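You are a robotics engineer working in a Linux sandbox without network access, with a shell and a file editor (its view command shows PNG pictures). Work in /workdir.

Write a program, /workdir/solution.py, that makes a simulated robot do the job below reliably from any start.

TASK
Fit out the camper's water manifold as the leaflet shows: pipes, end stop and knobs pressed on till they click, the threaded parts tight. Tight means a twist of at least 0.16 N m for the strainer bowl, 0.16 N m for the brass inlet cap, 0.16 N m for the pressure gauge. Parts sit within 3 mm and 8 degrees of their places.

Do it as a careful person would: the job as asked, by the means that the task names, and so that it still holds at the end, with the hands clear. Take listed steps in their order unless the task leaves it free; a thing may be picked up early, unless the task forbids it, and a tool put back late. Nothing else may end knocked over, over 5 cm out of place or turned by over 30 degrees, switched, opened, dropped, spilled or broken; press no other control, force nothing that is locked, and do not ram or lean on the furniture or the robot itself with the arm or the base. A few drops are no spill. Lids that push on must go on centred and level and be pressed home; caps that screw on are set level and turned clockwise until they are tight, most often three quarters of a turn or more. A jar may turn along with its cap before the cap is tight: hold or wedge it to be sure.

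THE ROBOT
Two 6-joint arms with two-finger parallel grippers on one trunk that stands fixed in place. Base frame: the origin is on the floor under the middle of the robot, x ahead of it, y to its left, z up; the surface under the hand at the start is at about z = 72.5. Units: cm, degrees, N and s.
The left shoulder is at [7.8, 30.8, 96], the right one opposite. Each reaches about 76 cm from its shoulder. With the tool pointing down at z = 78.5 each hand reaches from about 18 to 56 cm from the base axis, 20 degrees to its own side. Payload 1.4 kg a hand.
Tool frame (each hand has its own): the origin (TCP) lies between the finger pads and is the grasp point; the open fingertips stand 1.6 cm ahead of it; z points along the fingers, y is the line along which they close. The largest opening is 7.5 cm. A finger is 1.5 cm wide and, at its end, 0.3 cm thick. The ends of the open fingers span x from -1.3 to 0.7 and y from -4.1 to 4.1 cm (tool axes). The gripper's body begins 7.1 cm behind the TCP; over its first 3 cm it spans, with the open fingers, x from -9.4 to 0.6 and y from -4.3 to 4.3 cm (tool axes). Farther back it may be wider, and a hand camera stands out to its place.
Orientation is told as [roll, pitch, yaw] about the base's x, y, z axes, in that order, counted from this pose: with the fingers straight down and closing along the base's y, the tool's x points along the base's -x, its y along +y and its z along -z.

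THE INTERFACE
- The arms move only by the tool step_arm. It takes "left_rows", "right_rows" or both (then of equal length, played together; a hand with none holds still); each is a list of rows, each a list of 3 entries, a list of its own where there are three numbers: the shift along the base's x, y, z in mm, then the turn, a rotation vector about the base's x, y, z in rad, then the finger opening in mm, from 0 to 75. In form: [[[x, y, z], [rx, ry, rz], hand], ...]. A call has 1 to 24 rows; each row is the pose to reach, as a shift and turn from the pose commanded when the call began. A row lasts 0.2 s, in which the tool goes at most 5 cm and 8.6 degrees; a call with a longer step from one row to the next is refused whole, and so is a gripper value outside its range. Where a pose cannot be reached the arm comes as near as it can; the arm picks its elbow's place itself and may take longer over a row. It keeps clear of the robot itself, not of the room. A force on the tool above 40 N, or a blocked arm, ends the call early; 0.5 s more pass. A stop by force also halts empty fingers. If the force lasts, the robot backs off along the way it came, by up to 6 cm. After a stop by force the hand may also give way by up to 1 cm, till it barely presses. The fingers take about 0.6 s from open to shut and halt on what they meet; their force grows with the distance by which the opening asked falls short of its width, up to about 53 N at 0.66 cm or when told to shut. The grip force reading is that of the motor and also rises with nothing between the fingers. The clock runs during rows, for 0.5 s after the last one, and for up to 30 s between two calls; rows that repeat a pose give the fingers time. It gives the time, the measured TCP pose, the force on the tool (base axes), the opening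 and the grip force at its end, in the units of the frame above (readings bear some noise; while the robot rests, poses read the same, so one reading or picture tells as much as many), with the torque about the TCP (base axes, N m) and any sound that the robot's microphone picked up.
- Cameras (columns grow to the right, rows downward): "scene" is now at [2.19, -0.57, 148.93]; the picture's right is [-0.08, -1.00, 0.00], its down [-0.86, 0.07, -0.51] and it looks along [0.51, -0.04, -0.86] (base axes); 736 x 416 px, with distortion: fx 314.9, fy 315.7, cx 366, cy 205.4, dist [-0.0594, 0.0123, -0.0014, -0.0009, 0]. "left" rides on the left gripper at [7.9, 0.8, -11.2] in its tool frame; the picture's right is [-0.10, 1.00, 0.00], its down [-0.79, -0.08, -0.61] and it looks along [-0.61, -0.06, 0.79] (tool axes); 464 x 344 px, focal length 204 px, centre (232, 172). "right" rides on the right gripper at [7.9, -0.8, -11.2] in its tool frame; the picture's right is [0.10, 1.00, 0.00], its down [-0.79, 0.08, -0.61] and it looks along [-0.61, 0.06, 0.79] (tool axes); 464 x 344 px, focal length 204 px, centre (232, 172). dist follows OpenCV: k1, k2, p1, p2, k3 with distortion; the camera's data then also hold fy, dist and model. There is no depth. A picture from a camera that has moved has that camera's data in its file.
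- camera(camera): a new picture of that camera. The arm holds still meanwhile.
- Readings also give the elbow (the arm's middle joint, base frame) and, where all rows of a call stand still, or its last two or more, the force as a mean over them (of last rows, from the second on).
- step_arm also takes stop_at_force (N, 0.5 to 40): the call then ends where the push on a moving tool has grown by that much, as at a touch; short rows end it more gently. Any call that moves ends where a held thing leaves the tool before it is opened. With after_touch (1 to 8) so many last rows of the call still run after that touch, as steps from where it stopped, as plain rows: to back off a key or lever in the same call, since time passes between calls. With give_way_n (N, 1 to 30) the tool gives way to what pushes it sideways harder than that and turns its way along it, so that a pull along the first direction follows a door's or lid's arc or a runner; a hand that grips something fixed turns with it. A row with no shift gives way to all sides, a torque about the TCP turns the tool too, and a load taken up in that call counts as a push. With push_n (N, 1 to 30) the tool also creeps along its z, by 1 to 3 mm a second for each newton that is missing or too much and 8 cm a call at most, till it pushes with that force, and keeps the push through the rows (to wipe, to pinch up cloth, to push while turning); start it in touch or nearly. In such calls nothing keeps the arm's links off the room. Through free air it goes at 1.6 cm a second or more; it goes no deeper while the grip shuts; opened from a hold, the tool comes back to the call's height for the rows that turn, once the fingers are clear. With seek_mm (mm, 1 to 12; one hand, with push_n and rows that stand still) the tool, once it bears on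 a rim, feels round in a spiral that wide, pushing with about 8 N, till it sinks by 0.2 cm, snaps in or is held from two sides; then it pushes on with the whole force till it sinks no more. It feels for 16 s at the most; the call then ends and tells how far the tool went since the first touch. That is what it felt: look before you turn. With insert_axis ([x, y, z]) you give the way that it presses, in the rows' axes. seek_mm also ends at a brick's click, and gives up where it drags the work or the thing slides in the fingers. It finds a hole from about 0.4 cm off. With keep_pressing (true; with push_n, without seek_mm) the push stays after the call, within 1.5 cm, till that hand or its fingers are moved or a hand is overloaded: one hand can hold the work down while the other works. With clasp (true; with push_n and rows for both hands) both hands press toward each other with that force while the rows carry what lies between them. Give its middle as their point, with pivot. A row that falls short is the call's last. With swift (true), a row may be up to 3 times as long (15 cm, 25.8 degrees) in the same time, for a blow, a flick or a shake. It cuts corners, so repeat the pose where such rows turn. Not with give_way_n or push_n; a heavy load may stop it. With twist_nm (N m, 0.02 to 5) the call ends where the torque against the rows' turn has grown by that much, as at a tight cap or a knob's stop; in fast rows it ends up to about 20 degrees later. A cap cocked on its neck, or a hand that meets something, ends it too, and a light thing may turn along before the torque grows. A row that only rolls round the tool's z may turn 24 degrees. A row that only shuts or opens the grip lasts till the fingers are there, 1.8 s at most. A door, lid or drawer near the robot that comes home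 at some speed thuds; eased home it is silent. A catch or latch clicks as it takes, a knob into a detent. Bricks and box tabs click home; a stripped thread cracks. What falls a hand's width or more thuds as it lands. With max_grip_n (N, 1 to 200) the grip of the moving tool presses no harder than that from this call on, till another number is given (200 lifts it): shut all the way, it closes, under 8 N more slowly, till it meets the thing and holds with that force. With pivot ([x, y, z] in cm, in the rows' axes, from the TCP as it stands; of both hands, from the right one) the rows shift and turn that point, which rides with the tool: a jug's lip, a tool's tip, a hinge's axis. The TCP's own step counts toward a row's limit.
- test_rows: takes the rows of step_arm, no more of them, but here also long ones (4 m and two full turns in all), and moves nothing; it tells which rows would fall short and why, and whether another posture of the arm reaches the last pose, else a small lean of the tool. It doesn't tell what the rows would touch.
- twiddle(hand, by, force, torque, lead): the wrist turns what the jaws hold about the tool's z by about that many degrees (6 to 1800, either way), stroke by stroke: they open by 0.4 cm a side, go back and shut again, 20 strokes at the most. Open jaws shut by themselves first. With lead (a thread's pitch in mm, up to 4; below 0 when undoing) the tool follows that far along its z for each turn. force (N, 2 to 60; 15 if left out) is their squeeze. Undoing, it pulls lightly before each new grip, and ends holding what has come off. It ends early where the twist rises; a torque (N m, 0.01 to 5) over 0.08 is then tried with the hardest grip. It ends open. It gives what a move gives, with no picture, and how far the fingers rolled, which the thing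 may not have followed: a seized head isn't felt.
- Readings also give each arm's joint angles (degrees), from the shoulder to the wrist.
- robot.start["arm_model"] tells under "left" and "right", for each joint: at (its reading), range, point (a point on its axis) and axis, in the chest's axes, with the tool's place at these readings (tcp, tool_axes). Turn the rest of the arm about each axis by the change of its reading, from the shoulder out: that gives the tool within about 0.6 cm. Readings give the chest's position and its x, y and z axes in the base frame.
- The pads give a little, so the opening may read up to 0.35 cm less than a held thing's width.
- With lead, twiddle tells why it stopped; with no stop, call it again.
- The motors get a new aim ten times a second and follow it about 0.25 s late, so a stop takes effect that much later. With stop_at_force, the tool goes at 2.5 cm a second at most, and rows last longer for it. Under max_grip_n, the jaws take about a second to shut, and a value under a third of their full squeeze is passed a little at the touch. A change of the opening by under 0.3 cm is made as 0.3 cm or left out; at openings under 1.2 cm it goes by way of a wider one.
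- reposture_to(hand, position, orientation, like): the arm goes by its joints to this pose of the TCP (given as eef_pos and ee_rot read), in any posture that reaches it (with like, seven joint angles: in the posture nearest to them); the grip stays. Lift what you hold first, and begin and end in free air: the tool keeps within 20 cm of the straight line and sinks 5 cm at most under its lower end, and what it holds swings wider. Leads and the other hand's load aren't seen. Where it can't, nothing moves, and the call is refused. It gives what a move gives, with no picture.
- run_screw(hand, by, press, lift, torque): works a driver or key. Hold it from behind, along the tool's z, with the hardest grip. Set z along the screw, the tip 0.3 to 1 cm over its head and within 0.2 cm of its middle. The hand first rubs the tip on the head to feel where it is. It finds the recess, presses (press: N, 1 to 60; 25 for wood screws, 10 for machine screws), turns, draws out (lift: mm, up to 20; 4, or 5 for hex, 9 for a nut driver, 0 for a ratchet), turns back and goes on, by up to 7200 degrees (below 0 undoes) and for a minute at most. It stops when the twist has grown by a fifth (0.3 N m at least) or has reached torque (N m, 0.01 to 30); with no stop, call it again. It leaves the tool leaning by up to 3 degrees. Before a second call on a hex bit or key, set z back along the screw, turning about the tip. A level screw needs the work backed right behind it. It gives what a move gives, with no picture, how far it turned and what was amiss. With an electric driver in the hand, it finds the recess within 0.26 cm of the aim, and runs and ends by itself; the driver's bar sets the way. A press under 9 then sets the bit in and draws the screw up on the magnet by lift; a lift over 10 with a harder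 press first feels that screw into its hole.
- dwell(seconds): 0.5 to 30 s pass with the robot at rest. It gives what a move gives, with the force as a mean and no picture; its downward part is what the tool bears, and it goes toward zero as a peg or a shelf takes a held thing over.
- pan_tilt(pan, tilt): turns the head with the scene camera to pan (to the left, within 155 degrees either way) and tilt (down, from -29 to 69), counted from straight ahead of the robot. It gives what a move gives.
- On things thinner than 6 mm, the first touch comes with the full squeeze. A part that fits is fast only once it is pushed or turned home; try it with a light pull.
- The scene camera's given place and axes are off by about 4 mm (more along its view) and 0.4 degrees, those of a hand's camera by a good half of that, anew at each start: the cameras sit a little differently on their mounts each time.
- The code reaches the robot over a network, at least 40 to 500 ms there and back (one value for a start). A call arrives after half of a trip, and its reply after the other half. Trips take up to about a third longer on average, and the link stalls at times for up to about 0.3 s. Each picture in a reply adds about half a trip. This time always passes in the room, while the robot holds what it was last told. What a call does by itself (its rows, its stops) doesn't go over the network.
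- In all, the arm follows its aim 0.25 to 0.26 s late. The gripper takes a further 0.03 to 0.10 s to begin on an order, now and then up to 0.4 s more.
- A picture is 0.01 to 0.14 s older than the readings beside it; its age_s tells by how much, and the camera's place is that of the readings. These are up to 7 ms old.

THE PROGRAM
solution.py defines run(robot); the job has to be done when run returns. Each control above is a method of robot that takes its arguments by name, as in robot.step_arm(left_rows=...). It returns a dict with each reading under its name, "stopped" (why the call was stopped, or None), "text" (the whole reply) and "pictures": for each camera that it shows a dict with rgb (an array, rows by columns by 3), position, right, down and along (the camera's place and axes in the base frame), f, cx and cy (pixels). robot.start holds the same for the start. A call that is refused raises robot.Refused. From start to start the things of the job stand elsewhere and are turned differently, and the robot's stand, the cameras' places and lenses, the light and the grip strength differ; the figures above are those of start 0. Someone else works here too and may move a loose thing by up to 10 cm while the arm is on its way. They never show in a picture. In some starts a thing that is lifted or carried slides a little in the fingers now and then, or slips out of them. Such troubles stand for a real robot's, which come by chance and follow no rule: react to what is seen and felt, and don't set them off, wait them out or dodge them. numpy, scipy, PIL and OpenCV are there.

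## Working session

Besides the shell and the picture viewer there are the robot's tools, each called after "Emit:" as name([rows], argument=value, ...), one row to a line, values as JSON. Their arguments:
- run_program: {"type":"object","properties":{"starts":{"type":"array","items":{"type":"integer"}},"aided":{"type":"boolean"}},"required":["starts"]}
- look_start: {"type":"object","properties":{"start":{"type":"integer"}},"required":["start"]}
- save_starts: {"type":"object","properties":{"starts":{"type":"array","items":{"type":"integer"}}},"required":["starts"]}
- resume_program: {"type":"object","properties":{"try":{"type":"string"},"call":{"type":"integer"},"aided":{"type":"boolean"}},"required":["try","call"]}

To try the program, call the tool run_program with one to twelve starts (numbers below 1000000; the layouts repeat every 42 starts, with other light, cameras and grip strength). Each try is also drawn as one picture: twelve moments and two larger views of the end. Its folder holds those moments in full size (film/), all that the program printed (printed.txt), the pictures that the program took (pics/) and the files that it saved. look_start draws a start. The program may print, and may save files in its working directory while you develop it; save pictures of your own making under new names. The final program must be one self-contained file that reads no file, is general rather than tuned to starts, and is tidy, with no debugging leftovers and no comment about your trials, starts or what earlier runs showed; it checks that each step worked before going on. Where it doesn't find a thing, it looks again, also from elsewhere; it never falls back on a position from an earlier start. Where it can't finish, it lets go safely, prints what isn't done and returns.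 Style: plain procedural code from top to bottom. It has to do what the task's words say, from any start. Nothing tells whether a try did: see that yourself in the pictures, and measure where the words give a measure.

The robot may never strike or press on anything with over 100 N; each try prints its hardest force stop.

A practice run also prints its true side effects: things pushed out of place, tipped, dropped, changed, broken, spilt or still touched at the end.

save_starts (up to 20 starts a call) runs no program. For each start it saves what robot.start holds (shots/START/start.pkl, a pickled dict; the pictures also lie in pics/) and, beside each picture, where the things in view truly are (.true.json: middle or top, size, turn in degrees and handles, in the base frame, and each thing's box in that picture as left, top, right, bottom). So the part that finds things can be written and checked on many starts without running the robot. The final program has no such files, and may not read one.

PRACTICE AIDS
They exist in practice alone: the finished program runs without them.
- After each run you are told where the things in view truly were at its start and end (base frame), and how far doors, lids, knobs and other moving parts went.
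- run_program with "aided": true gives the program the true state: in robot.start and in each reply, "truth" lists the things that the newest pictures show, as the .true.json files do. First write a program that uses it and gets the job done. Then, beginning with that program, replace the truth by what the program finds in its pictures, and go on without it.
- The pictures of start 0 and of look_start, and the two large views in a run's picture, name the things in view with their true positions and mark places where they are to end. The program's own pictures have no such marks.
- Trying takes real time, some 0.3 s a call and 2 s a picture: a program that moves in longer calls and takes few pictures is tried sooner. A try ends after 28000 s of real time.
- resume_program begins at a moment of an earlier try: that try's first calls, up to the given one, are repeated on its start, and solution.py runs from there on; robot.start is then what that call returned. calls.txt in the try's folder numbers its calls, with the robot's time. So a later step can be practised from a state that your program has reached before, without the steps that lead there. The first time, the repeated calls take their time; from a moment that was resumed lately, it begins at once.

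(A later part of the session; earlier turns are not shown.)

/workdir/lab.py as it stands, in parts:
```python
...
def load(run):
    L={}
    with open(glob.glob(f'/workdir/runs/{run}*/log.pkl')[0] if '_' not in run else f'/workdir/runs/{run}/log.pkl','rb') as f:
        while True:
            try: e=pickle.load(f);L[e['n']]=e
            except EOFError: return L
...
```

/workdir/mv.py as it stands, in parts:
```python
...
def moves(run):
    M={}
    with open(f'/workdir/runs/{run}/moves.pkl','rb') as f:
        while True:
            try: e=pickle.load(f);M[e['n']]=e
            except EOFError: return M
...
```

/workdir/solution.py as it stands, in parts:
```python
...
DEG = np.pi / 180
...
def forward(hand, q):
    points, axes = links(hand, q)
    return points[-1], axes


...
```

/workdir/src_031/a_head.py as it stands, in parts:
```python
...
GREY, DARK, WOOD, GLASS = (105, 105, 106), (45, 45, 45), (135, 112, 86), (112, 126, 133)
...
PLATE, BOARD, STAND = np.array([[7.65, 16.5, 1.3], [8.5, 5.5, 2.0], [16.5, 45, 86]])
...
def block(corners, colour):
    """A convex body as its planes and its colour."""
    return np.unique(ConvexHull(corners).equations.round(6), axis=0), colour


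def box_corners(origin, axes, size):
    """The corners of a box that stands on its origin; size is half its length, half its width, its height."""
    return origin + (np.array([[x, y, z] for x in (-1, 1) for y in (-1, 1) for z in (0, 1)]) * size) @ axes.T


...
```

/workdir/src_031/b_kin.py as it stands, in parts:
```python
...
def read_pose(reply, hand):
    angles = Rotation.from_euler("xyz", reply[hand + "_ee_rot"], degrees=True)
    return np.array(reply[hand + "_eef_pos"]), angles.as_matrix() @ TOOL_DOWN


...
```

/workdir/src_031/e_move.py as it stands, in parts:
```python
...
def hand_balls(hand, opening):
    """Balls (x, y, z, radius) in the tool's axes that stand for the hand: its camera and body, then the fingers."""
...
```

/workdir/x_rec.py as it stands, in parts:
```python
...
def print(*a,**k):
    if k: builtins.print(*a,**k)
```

```bash
cd /workdir && export OMP_NUM_THREADS=1; python - <<'E'
import pickle,glob,re,collections,numpy as np
from solution import forward,DEG
for p in sorted(glob.glob('runs/02[3-9]*/moves.pkl')+glob.glob('runs/03[156]*/moves.pkl')):
    with open(p,'rb') as f:
        prev=None
        while True:
            try: e=pickle.load(f)
            except EOFError: break
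            h=e['hand'];d=forward(h,e['aim'])[0]-e['r'][h+'_eef_pos']
            for l in e['r']['text'].split('\n'):
                if 'out of reach' in l: print(p[5:-10].replace('start',''),e['n'],'dt',round(e['r']['time_s']-prev['r']['time_s'],1),d.round(1),(e['aim']/DEG).round(0),re.sub(r"the arm|that pose from this|would meet the robot's|short by| and|degrees",'',l[l.index('('):]))
            prev=e
E
```

```text
023_2 444 dt 1.4 [-0. -0.  0.] [-20.  60. -36. -42.  23.  55.] (row 1:  can't take  posture;  0.0 cm 3.0 )
023_6 688 dt 1.8 [ 0.2 -0.1 -0. ] [ 25.  55. -20. -64.  33.  46.] (row 1:  can't take  posture;  0.0 cm 3.0 )
025_21 88 dt 1.7 [-0.9 -0.3 -1.3] [-24.  79. -45.  -6.  65.  56.] (row 1:  can't take  posture;  0.0 cm 3.0 )
028_33 485 dt 1.5 [-0.1 -0.1 -0. ] [-24.  57. -27. -56.  18.  37.] (row 1:  can't take  posture;  0.0 cm 4.0 )
029_65 624 dt 2.1 [-0. -0.  0.] [ 37.  57. -30. -31.  12.  68.] (row 1:  can't take  posture;  0.0 cm 3.0 )
029_72 598 dt 1.5 [ 0. -0.  0.] [ 31.  49. -16. -33.   0.  65.] (row 1:  can't take  posture;  0.0 cm 4.0 )
031_36 341 dt 2.4 [ 0.  -0.2 -0.3] [-28.  11.  59. -87.  -3.  -8.] (row 8:   body;  0.6 cm 3.0 )
031_36 342 dt 0.9 [ 0.  -0.2 -0.8] [-28.  13.  59. -89.  -3.  -8.] (row 1:   body;  0.4 cm 0.0 )
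031_36 343 dt 1.3 [-0.4 -0.2 -0.5] [-28.  13.  59. -89.  -3.  -8.] (row 3:   body;  0.5 cm 2.0 )
031_36 345 dt 1.8 [-0.3 -0.3 -0.4] [-28.  12.  60. -88.  -3.  -8.] (row 3:   body;  0.8 cm 4.0 )
031_36 346 dt 1.7 [-0.3 -0.4 -0.2] [-28.  12.  60. -88.  -3.  -8.] (row 3:   body;  0.6 cm 3.0 )
031_36 347 dt 1.3 [-0.5 -0.3 -0.2] [-28.  12.  60. -88.  -3.  -8.] (row 3:   body;  0.6 cm 2.0 )
031_60 692 dt 1.5 [ 0.  0. -0.] [ 30.  52. -18. -51.  27.  56.] (row 1:  can't take  posture;  0.0 cm 3.0 )
031_60 699 dt 1.4 [ 0. -0.  0.] [ 30.  52. -19. -49.  28.  58.] (row 1:  can't take  posture;  0.0 cm 3.0 )
031_72 594 dt 1.5 [-0.  0.  0.] [ 32.  48. -13. -34.   0.  64.] (row 1:  can't take  posture;  0.0 cm 4.0 )
035_1010 482 dt 2.1 [0.  0.2 0. ] [-20.  57. -29. -46.  23.  51.] (row 1:  can't take  posture;  0.0 cm 3.0 )
036_1035 73 dt 2.1 [-0.6  1.  -0. ] [ 54.  20.  46. -95.  -8. -13.] (row 6:   body;  0.5 cm 0.0 )
036_1035 74 dt 1.0 [ -0.1 -15.5  -0. ] [  25.    1.   71. -103.    5.   13.] (row 2:   body;  0.6 cm 0.0 )
036_1035 76 dt 1.9 [ -0.6 -14.5  -0.1] [ 54.  20.  46. -95.  -8. -13.] (row 6:   body;  0.4 cm 0.0 )
036_1035 77 dt 1.7 [  0.2 -27.1   0.5] [  25.    1.   71. -103.    5.   13.] (row 5:   body;  1.7 cm 0.0 )
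036_1035 84 dt 2.3 [-2.8 -7.  -0. ] [ 62.  51. -12. -70.  -4.  -5.] (row 7:  is stretched;  2.3 cm 1.0 )
036_1035 85 dt 1.1 [-2.7 -7.4 -0.5] [ 62.  51. -12. -70.  -4.  -5.] (row 2:  is stretched;  0.8 cm 2.0 )
036_1035 86 dt 1.6 [-1.9 -7.4 -0.7] [ 62.  51. -12. -70.  -4.  -5.] (row 4:  is stretched;  0.4 cm 1.0 )
036_63 72 dt 2.9 [-0.2  0.6 -0.1] [ 45.  15.  52. -97. -10. -17.] (row 8:   body;  0.5 cm 0.0 )
```

```bash
cd /workdir && export OMP_NUM_THREADS=1; python - <<'E'
from lab import *
pl=block(box_corners(np.zeros(3),np.eye(3),STAND),DARK)[0]
def gap(h,tcp,ax):
    b=hand_balls(h,5);P=tcp+b[:,:3]@ax.T;g=(pl[:,:3]@P.T+pl[:,3:]).max(0)-b[:,3];return g.min().round(1),int(g.argmin()),P[g.argmin()].round(1)
near=[]
for p in sorted(glob.glob('runs/02[3-9]*/moves.pkl')+glob.glob('runs/03[156]*/moves.pkl')):
    with open(p,'rb') as f:
        m=(99,)
        while True:
            try: e=pickle.load(f)
            except EOFError: break
            h=e['hand']
            if e['r'][h+'_eef_pos'][0]>36 or abs(e['r'][h+'_eef_pos'][1])>50: continue
            g=gap(h,*read_pose(e['r'],h))
            if "robot's body" in e['r']['text']: print(p[5:-10],e['n'],e['r'][h+'_eef_pos'],g)
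            elif g[0]<m[0]: m=(*g,p[5:-10])
        near.append(m)
for m in sorted(near,key=lambda m:m[0])[:9]: print(m)
L=load('031_start36');print(L[max(L)]['job']['arms']['left']['errors'][9:12])
E
```

```text
031_start36 341 [26.85, 18.98, 76.85] (np.float64(-0.6), 0, array([18. , 26.4, 86.1]))
031_start36 342 [26.82, 18.98, 76.77] (np.float64(-0.7), 0, array([17.9, 26.4, 86.1]))
031_start36 343 [27.24, 19.01, 76.51] (np.float64(-0.4), 0, array([18.2, 26.3, 85.8]))
031_start36 345 [27.17, 19.21, 76.5] (np.float64(-0.5), 0, array([18.1, 26.4, 85.9]))
031_start36 346 [27.17, 19.29, 76.25] (np.float64(-0.5), 0, array([18.1, 26.4, 85.7]))
031_start36 347 [27.29, 19.22, 76.25] (np.float64(-0.4), 0, array([18.2, 26.3, 85.6]))
036_start1035 73 [28.1, -3.37, 78.32] (np.float64(-0.6), 0, array([ 18. , -12.6,  84.1]))
036_start1035 74 [28.14, -3.42, 78.33] (np.float64(-0.6), 0, array([ 18. , -12.6,  84.1]))
036_start1035 76 [28.1, 12.19, 78.43] (np.float64(-0.5), 0, array([18.1,  2.9, 84.3]))
036_start1035 77 [27.88, 8.13, 77.79] (np.float64(-0.8), 0, array([17.8, -1. , 83.9]))
036_start63 72 [29.86, -8.94, 78.44] (np.float64(-0.7), 0, array([ 17.9, -15.6,  84.4]))
(np.float64(-0.7), 0, array([ 17.9, -15.5,  84.4]), '036_start63')
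(np.float64(0.0), 0, array([18.6, 31. , 86. ]), '025_start21')
(np.float64(0.0), 0, array([18.5, 32.4, 88.1]), '029_start62')
(np.float64(0.0), 0, array([18.6, 27.5, 86.6]), '029_start67')
(np.float64(-0.0), 0, array([ 18.6, -30.4,  84.5]), '036_start1034')
(np.float64(0.1), 0, array([18.1, 26.4, 88.2]), '031_start36')
(np.float64(0.4), 0, array([19. , 31.4, 86.3]), '029_start63')
(np.float64(0.4), 0, array([19. , 30. , 83.4]), '029_start68')
(np.float64(0.9), 0, array([19.5, -0.8, 88.7]), '025_start9')
[ 1.9   0.33 -0.02]
```

```bash
cd /workdir && ls && wc -l src/* && cat src/a_head.py src/b_kin.py
```

```text
G.json
G3.pkl
V.pkl
V2.pkl
ba0.py
ba1.py
ba2.py
ba3.py
bx.sh
cal1.py
crop.py
ed.py
feas.py
fin.py
fing.py
fing2.py
geo.py
hist.py
kin.py
lab.py
mock.py
mont.py
mq.py
mt.py
mv.py
o.sh
pg.py
pics
pv.py
rp.py
runs
shots
sm.py
solution.py
src
src_021
src_023
src_024
src_028
src_029
src_031
src_old
start0
t1.py
t10.py
t11.py
t12.py
t13.py
t14.py
t15.py
t16.py
t17.py
t18.py
t19.py
t2.py
t20.py
t21.py
t22.py
t23.py
t24.py
t25.py
t26.py
t27.py
t28.py
t29.py
t3.py
t30.py
t31.py
t32.py
t4.py
t40.py
t41.py
t42.py
t5.py
t6.py
t7.py
t8.py
t9.py
tab.py
tmp
trk.py
w.sh
x1.py
x2.py
x3.py
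x3a.py
x3b.py
x3c.py
x4.py
x5.py
x6.py
x_base.py
x_cap.py
x_drop.py
x_hold.py
x_rec.py
  248 src/a_head.py
  122 src/b_kin.py
  313 src/c_vis.py
  242 src/d_find.py
   22 src/dev.py
  146 src/e_move.py
  176 src/f_plan.py
  484 src/g_skill.py
   85 src/h_run.py
 1838 total
"""Fits out the camper water manifold in the order of its leaflet.

The head camera finds the panel and the loose parts. The panel's outline in the hand pictures tells where
the hands truly are, and each part's outline tells where it lies or how it sits between the fingers.
A part that no single grip takes to its seat is set down on the table and gripped anew.
Lengths are in cm, angles in radians.
"""
from collections import namedtuple
from contextlib import suppress

import cv2
import numpy as np
from scipy import ndimage
from scipy.spatial import ConvexHull
from scipy.spatial.transform import Rotation

DEG = np.pi / 180
UP = np.array([0.0, 0.0, 1.0])
LEVEL = 1 - UP
TABLE = 72.5
SIDE = {"left": 1, "right": -1}
PITCH = 0.18  # of the threads, about
TWIST = 0.25  # N m at which a stroke on a thread ends
PROBE = 5 * DEG  # the turn that tries a thread; the wrist yields by one degree to 0.17 N m
DRAG = 6.0  # how far a part is drawn at a time where no grip gets at it
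REGRIP = 6  # what setting a part down costs in the choice of grips

BLUE, RED, WHITE, BRASS = (55, 95, 185), (195, 52, 46), (180, 176, 170), (155, 115, 35)
GREY, DARK, WOOD, GLASS = (105, 105, 106), (45, 45, 45), (135, 112, 86), (112, 126, 133)
PAPER, MESH = (200, 193, 185), (75, 72, 70)
# Two colours in one: of the faces that look up, and of the others.
BLUE_PLASTIC, RED_PLASTIC, GREY_PLASTIC = (*BLUE, 43, 55, 92), (*RED, 125, 34, 24), (*GREY, 62, 58, 55)
STEEL, DIAL, POLISHED = (150, 148, 146, 90, 80, 68), (215, 213, 210, 130, 125, 120), (185, 142, 55, 115, 80, 22)
NO_DRUMS = np.zeros((0, 18))
BORE_SHADE = 0.4

# shape: a stack of drums (from, to, radius, bore, colour), counted from the foot, the end that goes on first
# tilts: the degrees from upright at which the part can rest; grip: how far from its foot it is held
# rim, sunk, home: the foot's height where it meets its seat, where it has surely entered, and at the end
Kind = namedtuple("Kind", "shape tilts grip rim sunk home joint")
PIPE = (0, 90), 5.0, 5.42, 4.6, 3.6, "click"
KNOB = (0, 68, 95, 180), 1.7, 5.7, 5.2, 4.8, "click"
KINDS = {
    "blue pipe": Kind([(0, 6.5, 0.76, 0.55, BLUE_PLASTIC)], *PIPE),
    "red pipe": Kind([(0, 6.5, 0.76, 0.55, RED_PLASTIC)], *PIPE),
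    "end stop": Kind([(0, 2.5, 0.76, 0, GREY_PLASTIC), (2.5, 3.78, 1.12, 0, GREY_PLASTIC)],
                     (82, 0, 180), 3.15, *PIPE[2:]),
    "blue knob": Kind([(0, 1.13, 1.03, 0.45, BLUE_PLASTIC), (1.13, 2.15, 1.42, 0, BLUE_PLASTIC)], *KNOB),
    "red knob": Kind([(0, 1.13, 1.03, 0.45, RED_PLASTIC), (1.13, 2.15, 1.42, 0, RED_PLASTIC)], *KNOB),
    "screen": Kind([(0, 0.3, 1.28, 0.92, STEEL), (0.3, 3.25, 1.28, 0.92, MESH), (3.25, 3.55, 1.28, 0.92, STEEL)],
                   (0, 90), 2.5, 5.6, 4.8, 4.2, "loose"),
    "bowl": Kind([(0, 1.09, 2.43, 2.1, (30, 26, 22)), (1.09, 4.3, 2.3, 0, GLASS)],
                 (0, 92, 180), 3.0, 5.05, 4.89, 4.2, "thread"),
    "cap": Kind([(0, 1.15, 1.62, 1.33, POLISHED), (1.15, 1.47, 1.62, 0, POLISHED)],
                (0, 90, 180), 0.85, 5.3, 5.0, 4.2, "thread"),
    "gauge": Kind([(0, 1.5, 0.6, 0, BRASS), (1.5, 3.48, 2.06, 0, STEEL), (3.48, 3.49, 2.06, 0, DIAL)],
                  (0, 45, 92, 180), 2.5, 5.8, 5.62, 4.9, "thread"),
}
REVERSIBLE = "blue pipe", "red pipe", "screen"

# The leaflet's steps: each part with its seat's x and y from the middle of the panel.
STEPS = [
    [("end stop", 4.0, -13.5), ("blue pipe", 4.0, 5.5), ("blue pipe", 4.0, 0.8),
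     ("red pipe", 4.0, -3.9), ("red pipe", 4.0, -8.6)],
    [("red knob", -3.8, -8.6), ("red knob", -3.8, -3.9), ("blue knob", -3.8, 0.8), ("blue knob", -3.8, 5.5)],
    [("screen", 3.6, 11.8)],
    [("bowl", 3.6, 11.8)],
    [("gauge", -3.8, -14.0), ("cap", -4.2, 11.8)],
]
PLATE, BOARD, STAND = np.array([[7.65, 16.5, 1.3], [8.5, 5.5, 2.0], [16.5, 45, 86]])
HOLE = 1.4  # how deep the pipes stand in the parts board
LEAFLET = np.array([[x, y, z] for x, z in ((0, 0), (15, 26.5), (18, 0)) for y in (-21.2, 21.2)])

# The arm, and the hand in its tool axes; the finger is the one on the +y side, shut.
JOINT_AXES = np.eye(3)[[2, 1, 1, 1, 0, 2]]
LINKS = np.array([[2, 0, 0], [0, 0, 26.4], [24.5, 0, 6], [0, 0, -7.4], [0, 0, 0], [-4.4, 0, -16.63]])
JOINT_LOW = DEG * np.array([-140, -80, -76, -170, -85, -115])
JOINT_HIGH = DEG * np.array([140, 112, 80, -6, 85, 115])
STICTION = DEG * np.array([0.3, 0.6, -0.65, 0.65, 0.35, 0.3])
STIFFNESS = np.array([80, 80, 80, 10, 10, 10])
TOOL_DOWN = np.diag([-1.0, 1.0, -1.0])
FINGER = np.array([[0.7, 0, 1.6], [0.7, 0.25, 1.6], [-0.2, 0, 1.6], [0.7, 0.6, -0.7], [0.7, 0, -0.7],
                   [-2.45, 0, -0.7], [0.7, 2.75, -6], [0.7, 0, -6], [-4.5, 0, -2.8], [-7.5, 0, -6]])
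TIP = np.array([0.25, 0, 1.55])
PADS = np.array([[0, 0, 0.8], [0.12, 0, 1.0], [0.25, 0, 1.2], [0.35, 0, 1.35]])

# The table top as a map with two cells to the cm.
MAP = np.stack(np.meshgrid(np.arange(18, 90, 0.5), np.arange(-75, 75, 0.5), TABLE, indexing="ij"), -1)[:, :, 0]


class Setback(Exception):
    """A step did not work out."""


# ---------------------------------------------------------------- geometry

def norm(v):
    return np.linalg.norm(v, axis=-1)


def unit(v):
    return v / np.maximum(norm(v), 1e-9)[..., None]


def turn(vector):
    """The matrix of a rotation vector, or of each of many."""
    vector = np.array(vector, float)
    return Rotation.from_rotvec(vector.reshape(-1, 3)).as_matrix().reshape(vector.shape + (3,))


def turn_vector(matrix):
    return Rotation.from_matrix(matrix).as_rotvec()


def angle_between(a, b):
    return np.arccos(np.clip(unit(a) @ unit(b), -1, 1))


def swing(a, b):
    """The shortest turn that takes direction a to direction b."""
    return turn(unit(np.cross(a, b)) * angle_between(a, b))


def drum(start, end, radius, colour, bore=0, edges="tbs"):
    """A cylinder as one row; edges names those to track: top, bottom, sides, inner rims."""
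    return [*start, *end, radius, bore, *np.resize(colour, 6), *[e in edges for e in "tbsi"]]


def post(x, y, low, high, radius, colour, bore=0, edges="tbs"):
    return drum([x, y, low], [x, y, high], radius, colour, bore, edges)


def block(corners, colour):
    """A convex body as its planes and its colour."""
    return np.unique(ConvexHull(corners).equations.round(6), axis=0), colour


def box_corners(origin, axes, size):
    """The corners of a box that stands on its origin; size is half its length, half its width, its height."""
    return origin + (np.array([[x, y, z] for x in (-1, 1) for y in (-1, 1) for z in (0, 1)]) * size) @ axes.T


def drum_distances(points, drums):
    """The distance of each point from each drum, below zero inside."""
    axes, middles = unit(drums[:, 3:6] - drums[:, :3]), (drums[:, :3] + drums[:, 3:6]) / 2
    along = np.abs(points @ axes.T - (middles * axes).sum(1))
    squares = (points ** 2).sum(1)[:, None] - 2 * points @ middles.T + (middles ** 2).sum(1)
    across = np.sqrt(np.maximum(squares - along ** 2, 0)) - drums[:, 6]
    along -= norm(middles - drums[:, :3])
    return np.where((across > 0) & (along > 0), np.sqrt(across ** 2 + along ** 2), np.maximum(across, along))


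# ---------------------------------------------------------------- the things on the table

def part_drums(kind, foot, axis):
    return np.array([drum(foot + low * axis, foot + high * axis, radius, colour, bore,
                          "" if high - low < 0.1 else "tbsi" if bore else "tbs")
                     for low, high, radius, bore, colour in KINDS[kind].shape], float)


def length_of(kind):
    return KINDS[kind].shape[-1][1]


def radius_of(kind):
    return max(row[2] for row in KINDS[kind].shape)


def middle_of(part):
    return part["foot"] + part["axis"] * length_of(part["kind"]) / 2


def extent(kind, cosine):
    """How far a part reaches from its foot in a direction with this cosine to its axis."""
    sine = np.sqrt(np.maximum(1 - cosine ** 2, 0))
    return np.max([end * cosine + row[2] * sine for row in KINDS[kind].shape for end in row[:2]], axis=0)


def behind(part, way):
    """Where fingertips are set down to draw a resting part a level way: just past it, and a little under its top."""
    kind, foot, axis = part["kind"], part["foot"], part["axis"]
    past = extent(kind, -way @ axis) + way @ axis * length_of(kind) / 2 + 1.0
    height = max(foot[2] + extent(kind, axis[2]) - 0.9, TABLE + 0.5)
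    return LEVEL * middle_of(part) - past[..., None] * way + height * UP


def resting_foot(kind, spot, axis):
    """The foot of a part that rests, with its middle over the spot, on a level top through that spot."""
    return spot - LEVEL * axis * length_of(kind) / 2 + UP * extent(kind, -axis[2])


def resting_axes(tilts, step):
    return [turn(UP * yaw * DEG) @ [np.sin(tilt * DEG), 0, np.cos(tilt * DEG)]
            for tilt in tilts for yaw in range(0, 360 if tilt % 180 else 1, step)]


def seat_place(job, seat, height):
    return job["origin"] + job["axes"] @ [seat[1], seat[2], height]


def panel_drums(origin, axes):
    rows = []
    for y, colour in zip((5.5, 0.8, -3.9, -8.6, -13.5), (BLUE, BLUE, RED, RED, GREY)):
        rows += [post(4, y, 5.02, 5.42, 1.29, colour, 0.8), post(4, y, 1.3, 5.02, 1.31, WHITE, 0.8, "s"),
                 drum([-3.8, y, 2.5], [4, y, 2.5], 0.91, WHITE, 0, "s")]
        if colour != GREY:
            rows += [post(-3.8, y, 4.48, 4.82, 1.24, colour), post(-3.8, y, 2.4, 4.48, 1.28, WHITE, 0, "s"),
                     post(-3.8, y, 4.82, 5.71, 0.38, BRASS), post(-3.8, y, 1.3, 2.4, 0.9, WHITE, 0, "")]
    rows += [post(-3.8, -14, 4.81, 5.83, 1.18, BRASS, 0.72), post(-3.8, -14, 1.3, 4.81, 1.17, WHITE, 0, ""),
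             post(-4.2, 11.8, 4.4, 5.28, 1.22, BRASS), post(-4.2, 11.8, 1.3, 4.4, 1.45, BRASS, 0, ""),
             post(3.6, 11.8, 1.3, 4.2, 2.6, WHITE), post(3.6, 11.8, 4.2, 5.04, 1.96, WHITE, 1.7, "t"),
             post(3.6, 11.8, 4.2, 5.55, 0.9, WHITE, 0, ""),
             drum([-3.8, 7.5, 2.82], [-3.8, -0.8, 2.82], 1.31, WHITE, 0, "s"),
             drum([-3.8, -2.3, 2.82], [-3.8, -15.3, 2.82], 1.31, WHITE, 0, "s"),
             drum([-4.2, 11.8, 2.5], [3.6, 11.8, 2.5], 0.9, WHITE, 0, ""),
             drum([-3.8, 7, 2.5], [3.6, 11.8, 2.5], 0.9, WHITE, 0, "")]
    drums = np.array(rows, float)
    drums[:, :6] = (drums[:, :6].reshape(-1, 3) @ axes.T + origin).reshape(-1, 6)
    return drums


def surroundings(job, without=None):
    """The drums and the blocks of all known things at rest."""
    drums = [part_drums(part["kind"], part["foot"], part["axis"])
             for part in job["parts"] if part is not without and part["state"] != "held"]
    blocks = [block(box_corners(job["origin"], job["axes"], PLATE), DARK)]
    if "board" in job:
        blocks.append(block(box_corners(*job["board"], BOARD), WOOD))
    if "leaflet" in job:
        blocks.append(block(job["leaflet"], PAPER))
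    return np.vstack([panel_drums(job["origin"], job["axes"])] + drums), blocks


def with_panel_moved(job, motion):
    """A copy of the job in which the panel and the parts on it are shifted and turned."""
    origin, spin = job["origin"] + motion[:3], turn(motion[3:])
    parts = [dict(part, foot=origin + spin @ (part["foot"] - job["origin"]), axis=spin @ part["axis"])
             if part["state"] == "seated" else part for part in job["parts"]]
    return dict(job, origin=origin, axes=spin @ job["axes"], parts=parts)


def move_panel(job, motion):
    moved = with_panel_moved(job, motion)
    job["origin"], job["axes"] = moved["origin"], moved["axes"]
    for part, other in zip(job["parts"], moved["parts"]):
        part.update(other)


# ---------------------------------------------------------------- the arms' kinematics and their errors

def shoulder(hand):
    return np.array([6.0, 30.0 * SIDE[hand], 96.0])


def bearing(hand, point):
    return np.arctan2(point[1] - shoulder(hand)[1], point[0] - shoulder(hand)[0])


def tool_axes(yaw, tilt):
    """The tool leaning forward by tilt in the direction yaw."""
    return turn(np.multiply.outer(yaw, UP)) @ turn([0, -tilt, 0]) @ TOOL_DOWN


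def links(hand, q):
    """The places of the links' ends from the shoulder to the TCP, and the tool's axes."""
    turns, axes, points = turn(q[..., None] * JOINT_AXES), np.eye(3), [shoulder(hand)]
    for k, link in enumerate(LINKS):
        axes = axes @ turns[..., k, :, :]
        points.append(points[-1] + axes @ link)
    return np.array(points[1:]), axes @ TOOL_DOWN


def forward(hand, q):
    points, axes = links(hand, q)
    return points[-1], axes


def inverse(hand, tcp, axes, least_bend=0):
    """The joint angles for tool poses; beyond the arm's reach they are those of the stretched arm."""
    x, y, z = np.moveaxis(tcp - axes @ TOOL_DOWN @ LINKS[5] - shoulder(hand), -1, 0)
    yaw = np.arctan2(y, x)
    m = np.moveaxis(turn(np.multiply.outer(-yaw, UP)) @ axes @ TOOL_DOWN, (-2, -1), (0, 1))
    pitch = np.arctan2(m[0, 2], m[2, 2])
    offset, upper, fore, wrist = norm(LINKS[:4])
    out, up = np.hypot(x, y) - offset + wrist * np.sin(pitch), z + wrist * np.cos(pitch)
    cosine = (out ** 2 + up ** 2 - upper ** 2 - fore ** 2) / (2 * upper * fore)
    bend = np.arccos(np.clip(cosine, -1, np.cos(least_bend)))
    lean = np.arctan2(out, up) - np.arctan2(fore * np.sin(bend), upper + fore * np.cos(bend))
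    elbow = bend - np.arctan2(LINKS[2, 0], LINKS[2, 2])
    return np.stack([yaw, lean, elbow, pitch - lean - elbow, np.arcsin(np.clip(-m[1, 2], -1, 1)),
                     np.arctan2(m[1, 0], m[1, 1])], -1)


def read_pose(reply, hand):
    angles = Rotation.from_euler("xyz", reply[hand + "_ee_rot"], degrees=True)
    return np.array(reply[hand + "_eef_pos"]), angles.as_matrix() @ TOOL_DOWN


def new_arm(start, hand):
    """An arm's state. Its errors are: joint offsets (6), sag (3), shift of the tool (3), turn of the camera (3)."""
    tcp, axes = read_pose(start, hand)
    picture = start["pictures"][hand]
    lens = axes.T @ (picture["position"] - tcp)
    lens_axes = axes.T @ np.array([picture["right"], picture["down"], picture["along"]]).T
    spread = np.r_[DEG * np.array([1.2, 2, 2.5, 3, 3, 4]), [0.15 * DEG] * 3, 0.9, 0.9, 0.4, [0.25 * DEG] * 3]
    return {"hand": hand, "opening": 7.5, "held": None, "parked": False, "calibrated": False,
            "aim": inverse(hand, tcp, axes), "aim known": False,
            "lens": lens, "given lens": lens, "lens axes": turn(turn_vector(lens_axes)),
            "errors": np.r_[np.zeros(6), DEG * np.array([0.15, 0.2, 0.45]), np.zeros(6)],
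            "doubt": np.diag(spread ** 2), "play": np.zeros(15)}


def shortening(q):
    """By how much the elbow's bend shortens the arm."""
    return norm(LINKS[1:3]).sum() * (1 - np.cos((q[..., 2] + np.arctan2(LINKS[2, 0], LINKS[2, 2])) / 2))


def deviations(hand, q, errors):
    """By how much the true joint angles exceed the motors' readings q, and how far the tool is shifted besides.

    The joints have offsets and sag under load. A nearly stretched arm falls short, the more the larger its shift.
    """
    points, shift = links(hand, q)[0], errors[9:12]
    out = np.moveaxis(points[..., 0] * np.cos(q[..., 0]) + points[..., 1] * np.sin(q[..., 0]), 0, -1)
    weights = np.triu([[0, 0.103, 0.054, 0.108, 0, 0.02]] * 3)
    torques = out @ weights.T - out[..., :3] * weights.sum(1) + 0.13
    along = unit(points[2] - points[0])
    shortfall = (along @ shift) ** 2 / (4 * shortening(q) + 0.5)
    return errors[:6] + (errors[6:9] * torques) @ np.eye(3, 6, 1), shift - shortfall[..., None] * along


def true_pose(arm, q, errors=None):
    """Where the tool truly is when the motors read q."""
    errors = arm["errors"] + arm["play"] if errors is None else errors
    offsets, shift = deviations(arm["hand"], q, errors)
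    tcp, axes = forward(arm["hand"], q + offsets)
    return tcp + shift, axes @ turn(errors[12:])


def joints_for(arm, tcp, axes):
    """The motor readings at which the tool truly has this pose, or comes as near as it can."""
    hand, errors = arm["hand"], arm["errors"] + arm["play"]
    axes, least_bend = axes @ turn(-errors[12:]), np.sqrt((norm(errors[9:11]) + 0.4) / 13)
    q = inverse(hand, tcp - errors[9:12], axes, least_bend)
    for _ in range(3):
        offsets, shift = deviations(hand, q, errors)
        q = inverse(hand, tcp - shift, axes, least_bend + offsets[..., 2]) - offsets
    return np.clip(q, JOINT_LOW, JOINT_HIGH)


def reach_to_spare(arm, q):
    """How much farther the arm can truly stretch when its motors read q."""
    return (shortening(q) - norm(arm["errors"][9:11]) / 2) ** 2 / shortening(q)


def joints_now(job, arm):
    return inverse(arm["hand"], *read_pose(job["reply"], arm["hand"]))


def pose_now(job, arm):
    return true_pose(arm, joints_now(job, arm))


def leaning(hand, q, point, force):
    """The joint angles to ask for so that the soft joints, held at q, push down at this point of the tool."""
    tcp, axes = forward(hand, q + 1e-4 * np.eye(7, 6))
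    heights = (tcp + axes @ point)[:, 2]
    return q - force * 100 * (heights[:6] - heights[6]) / STIFFNESS
```

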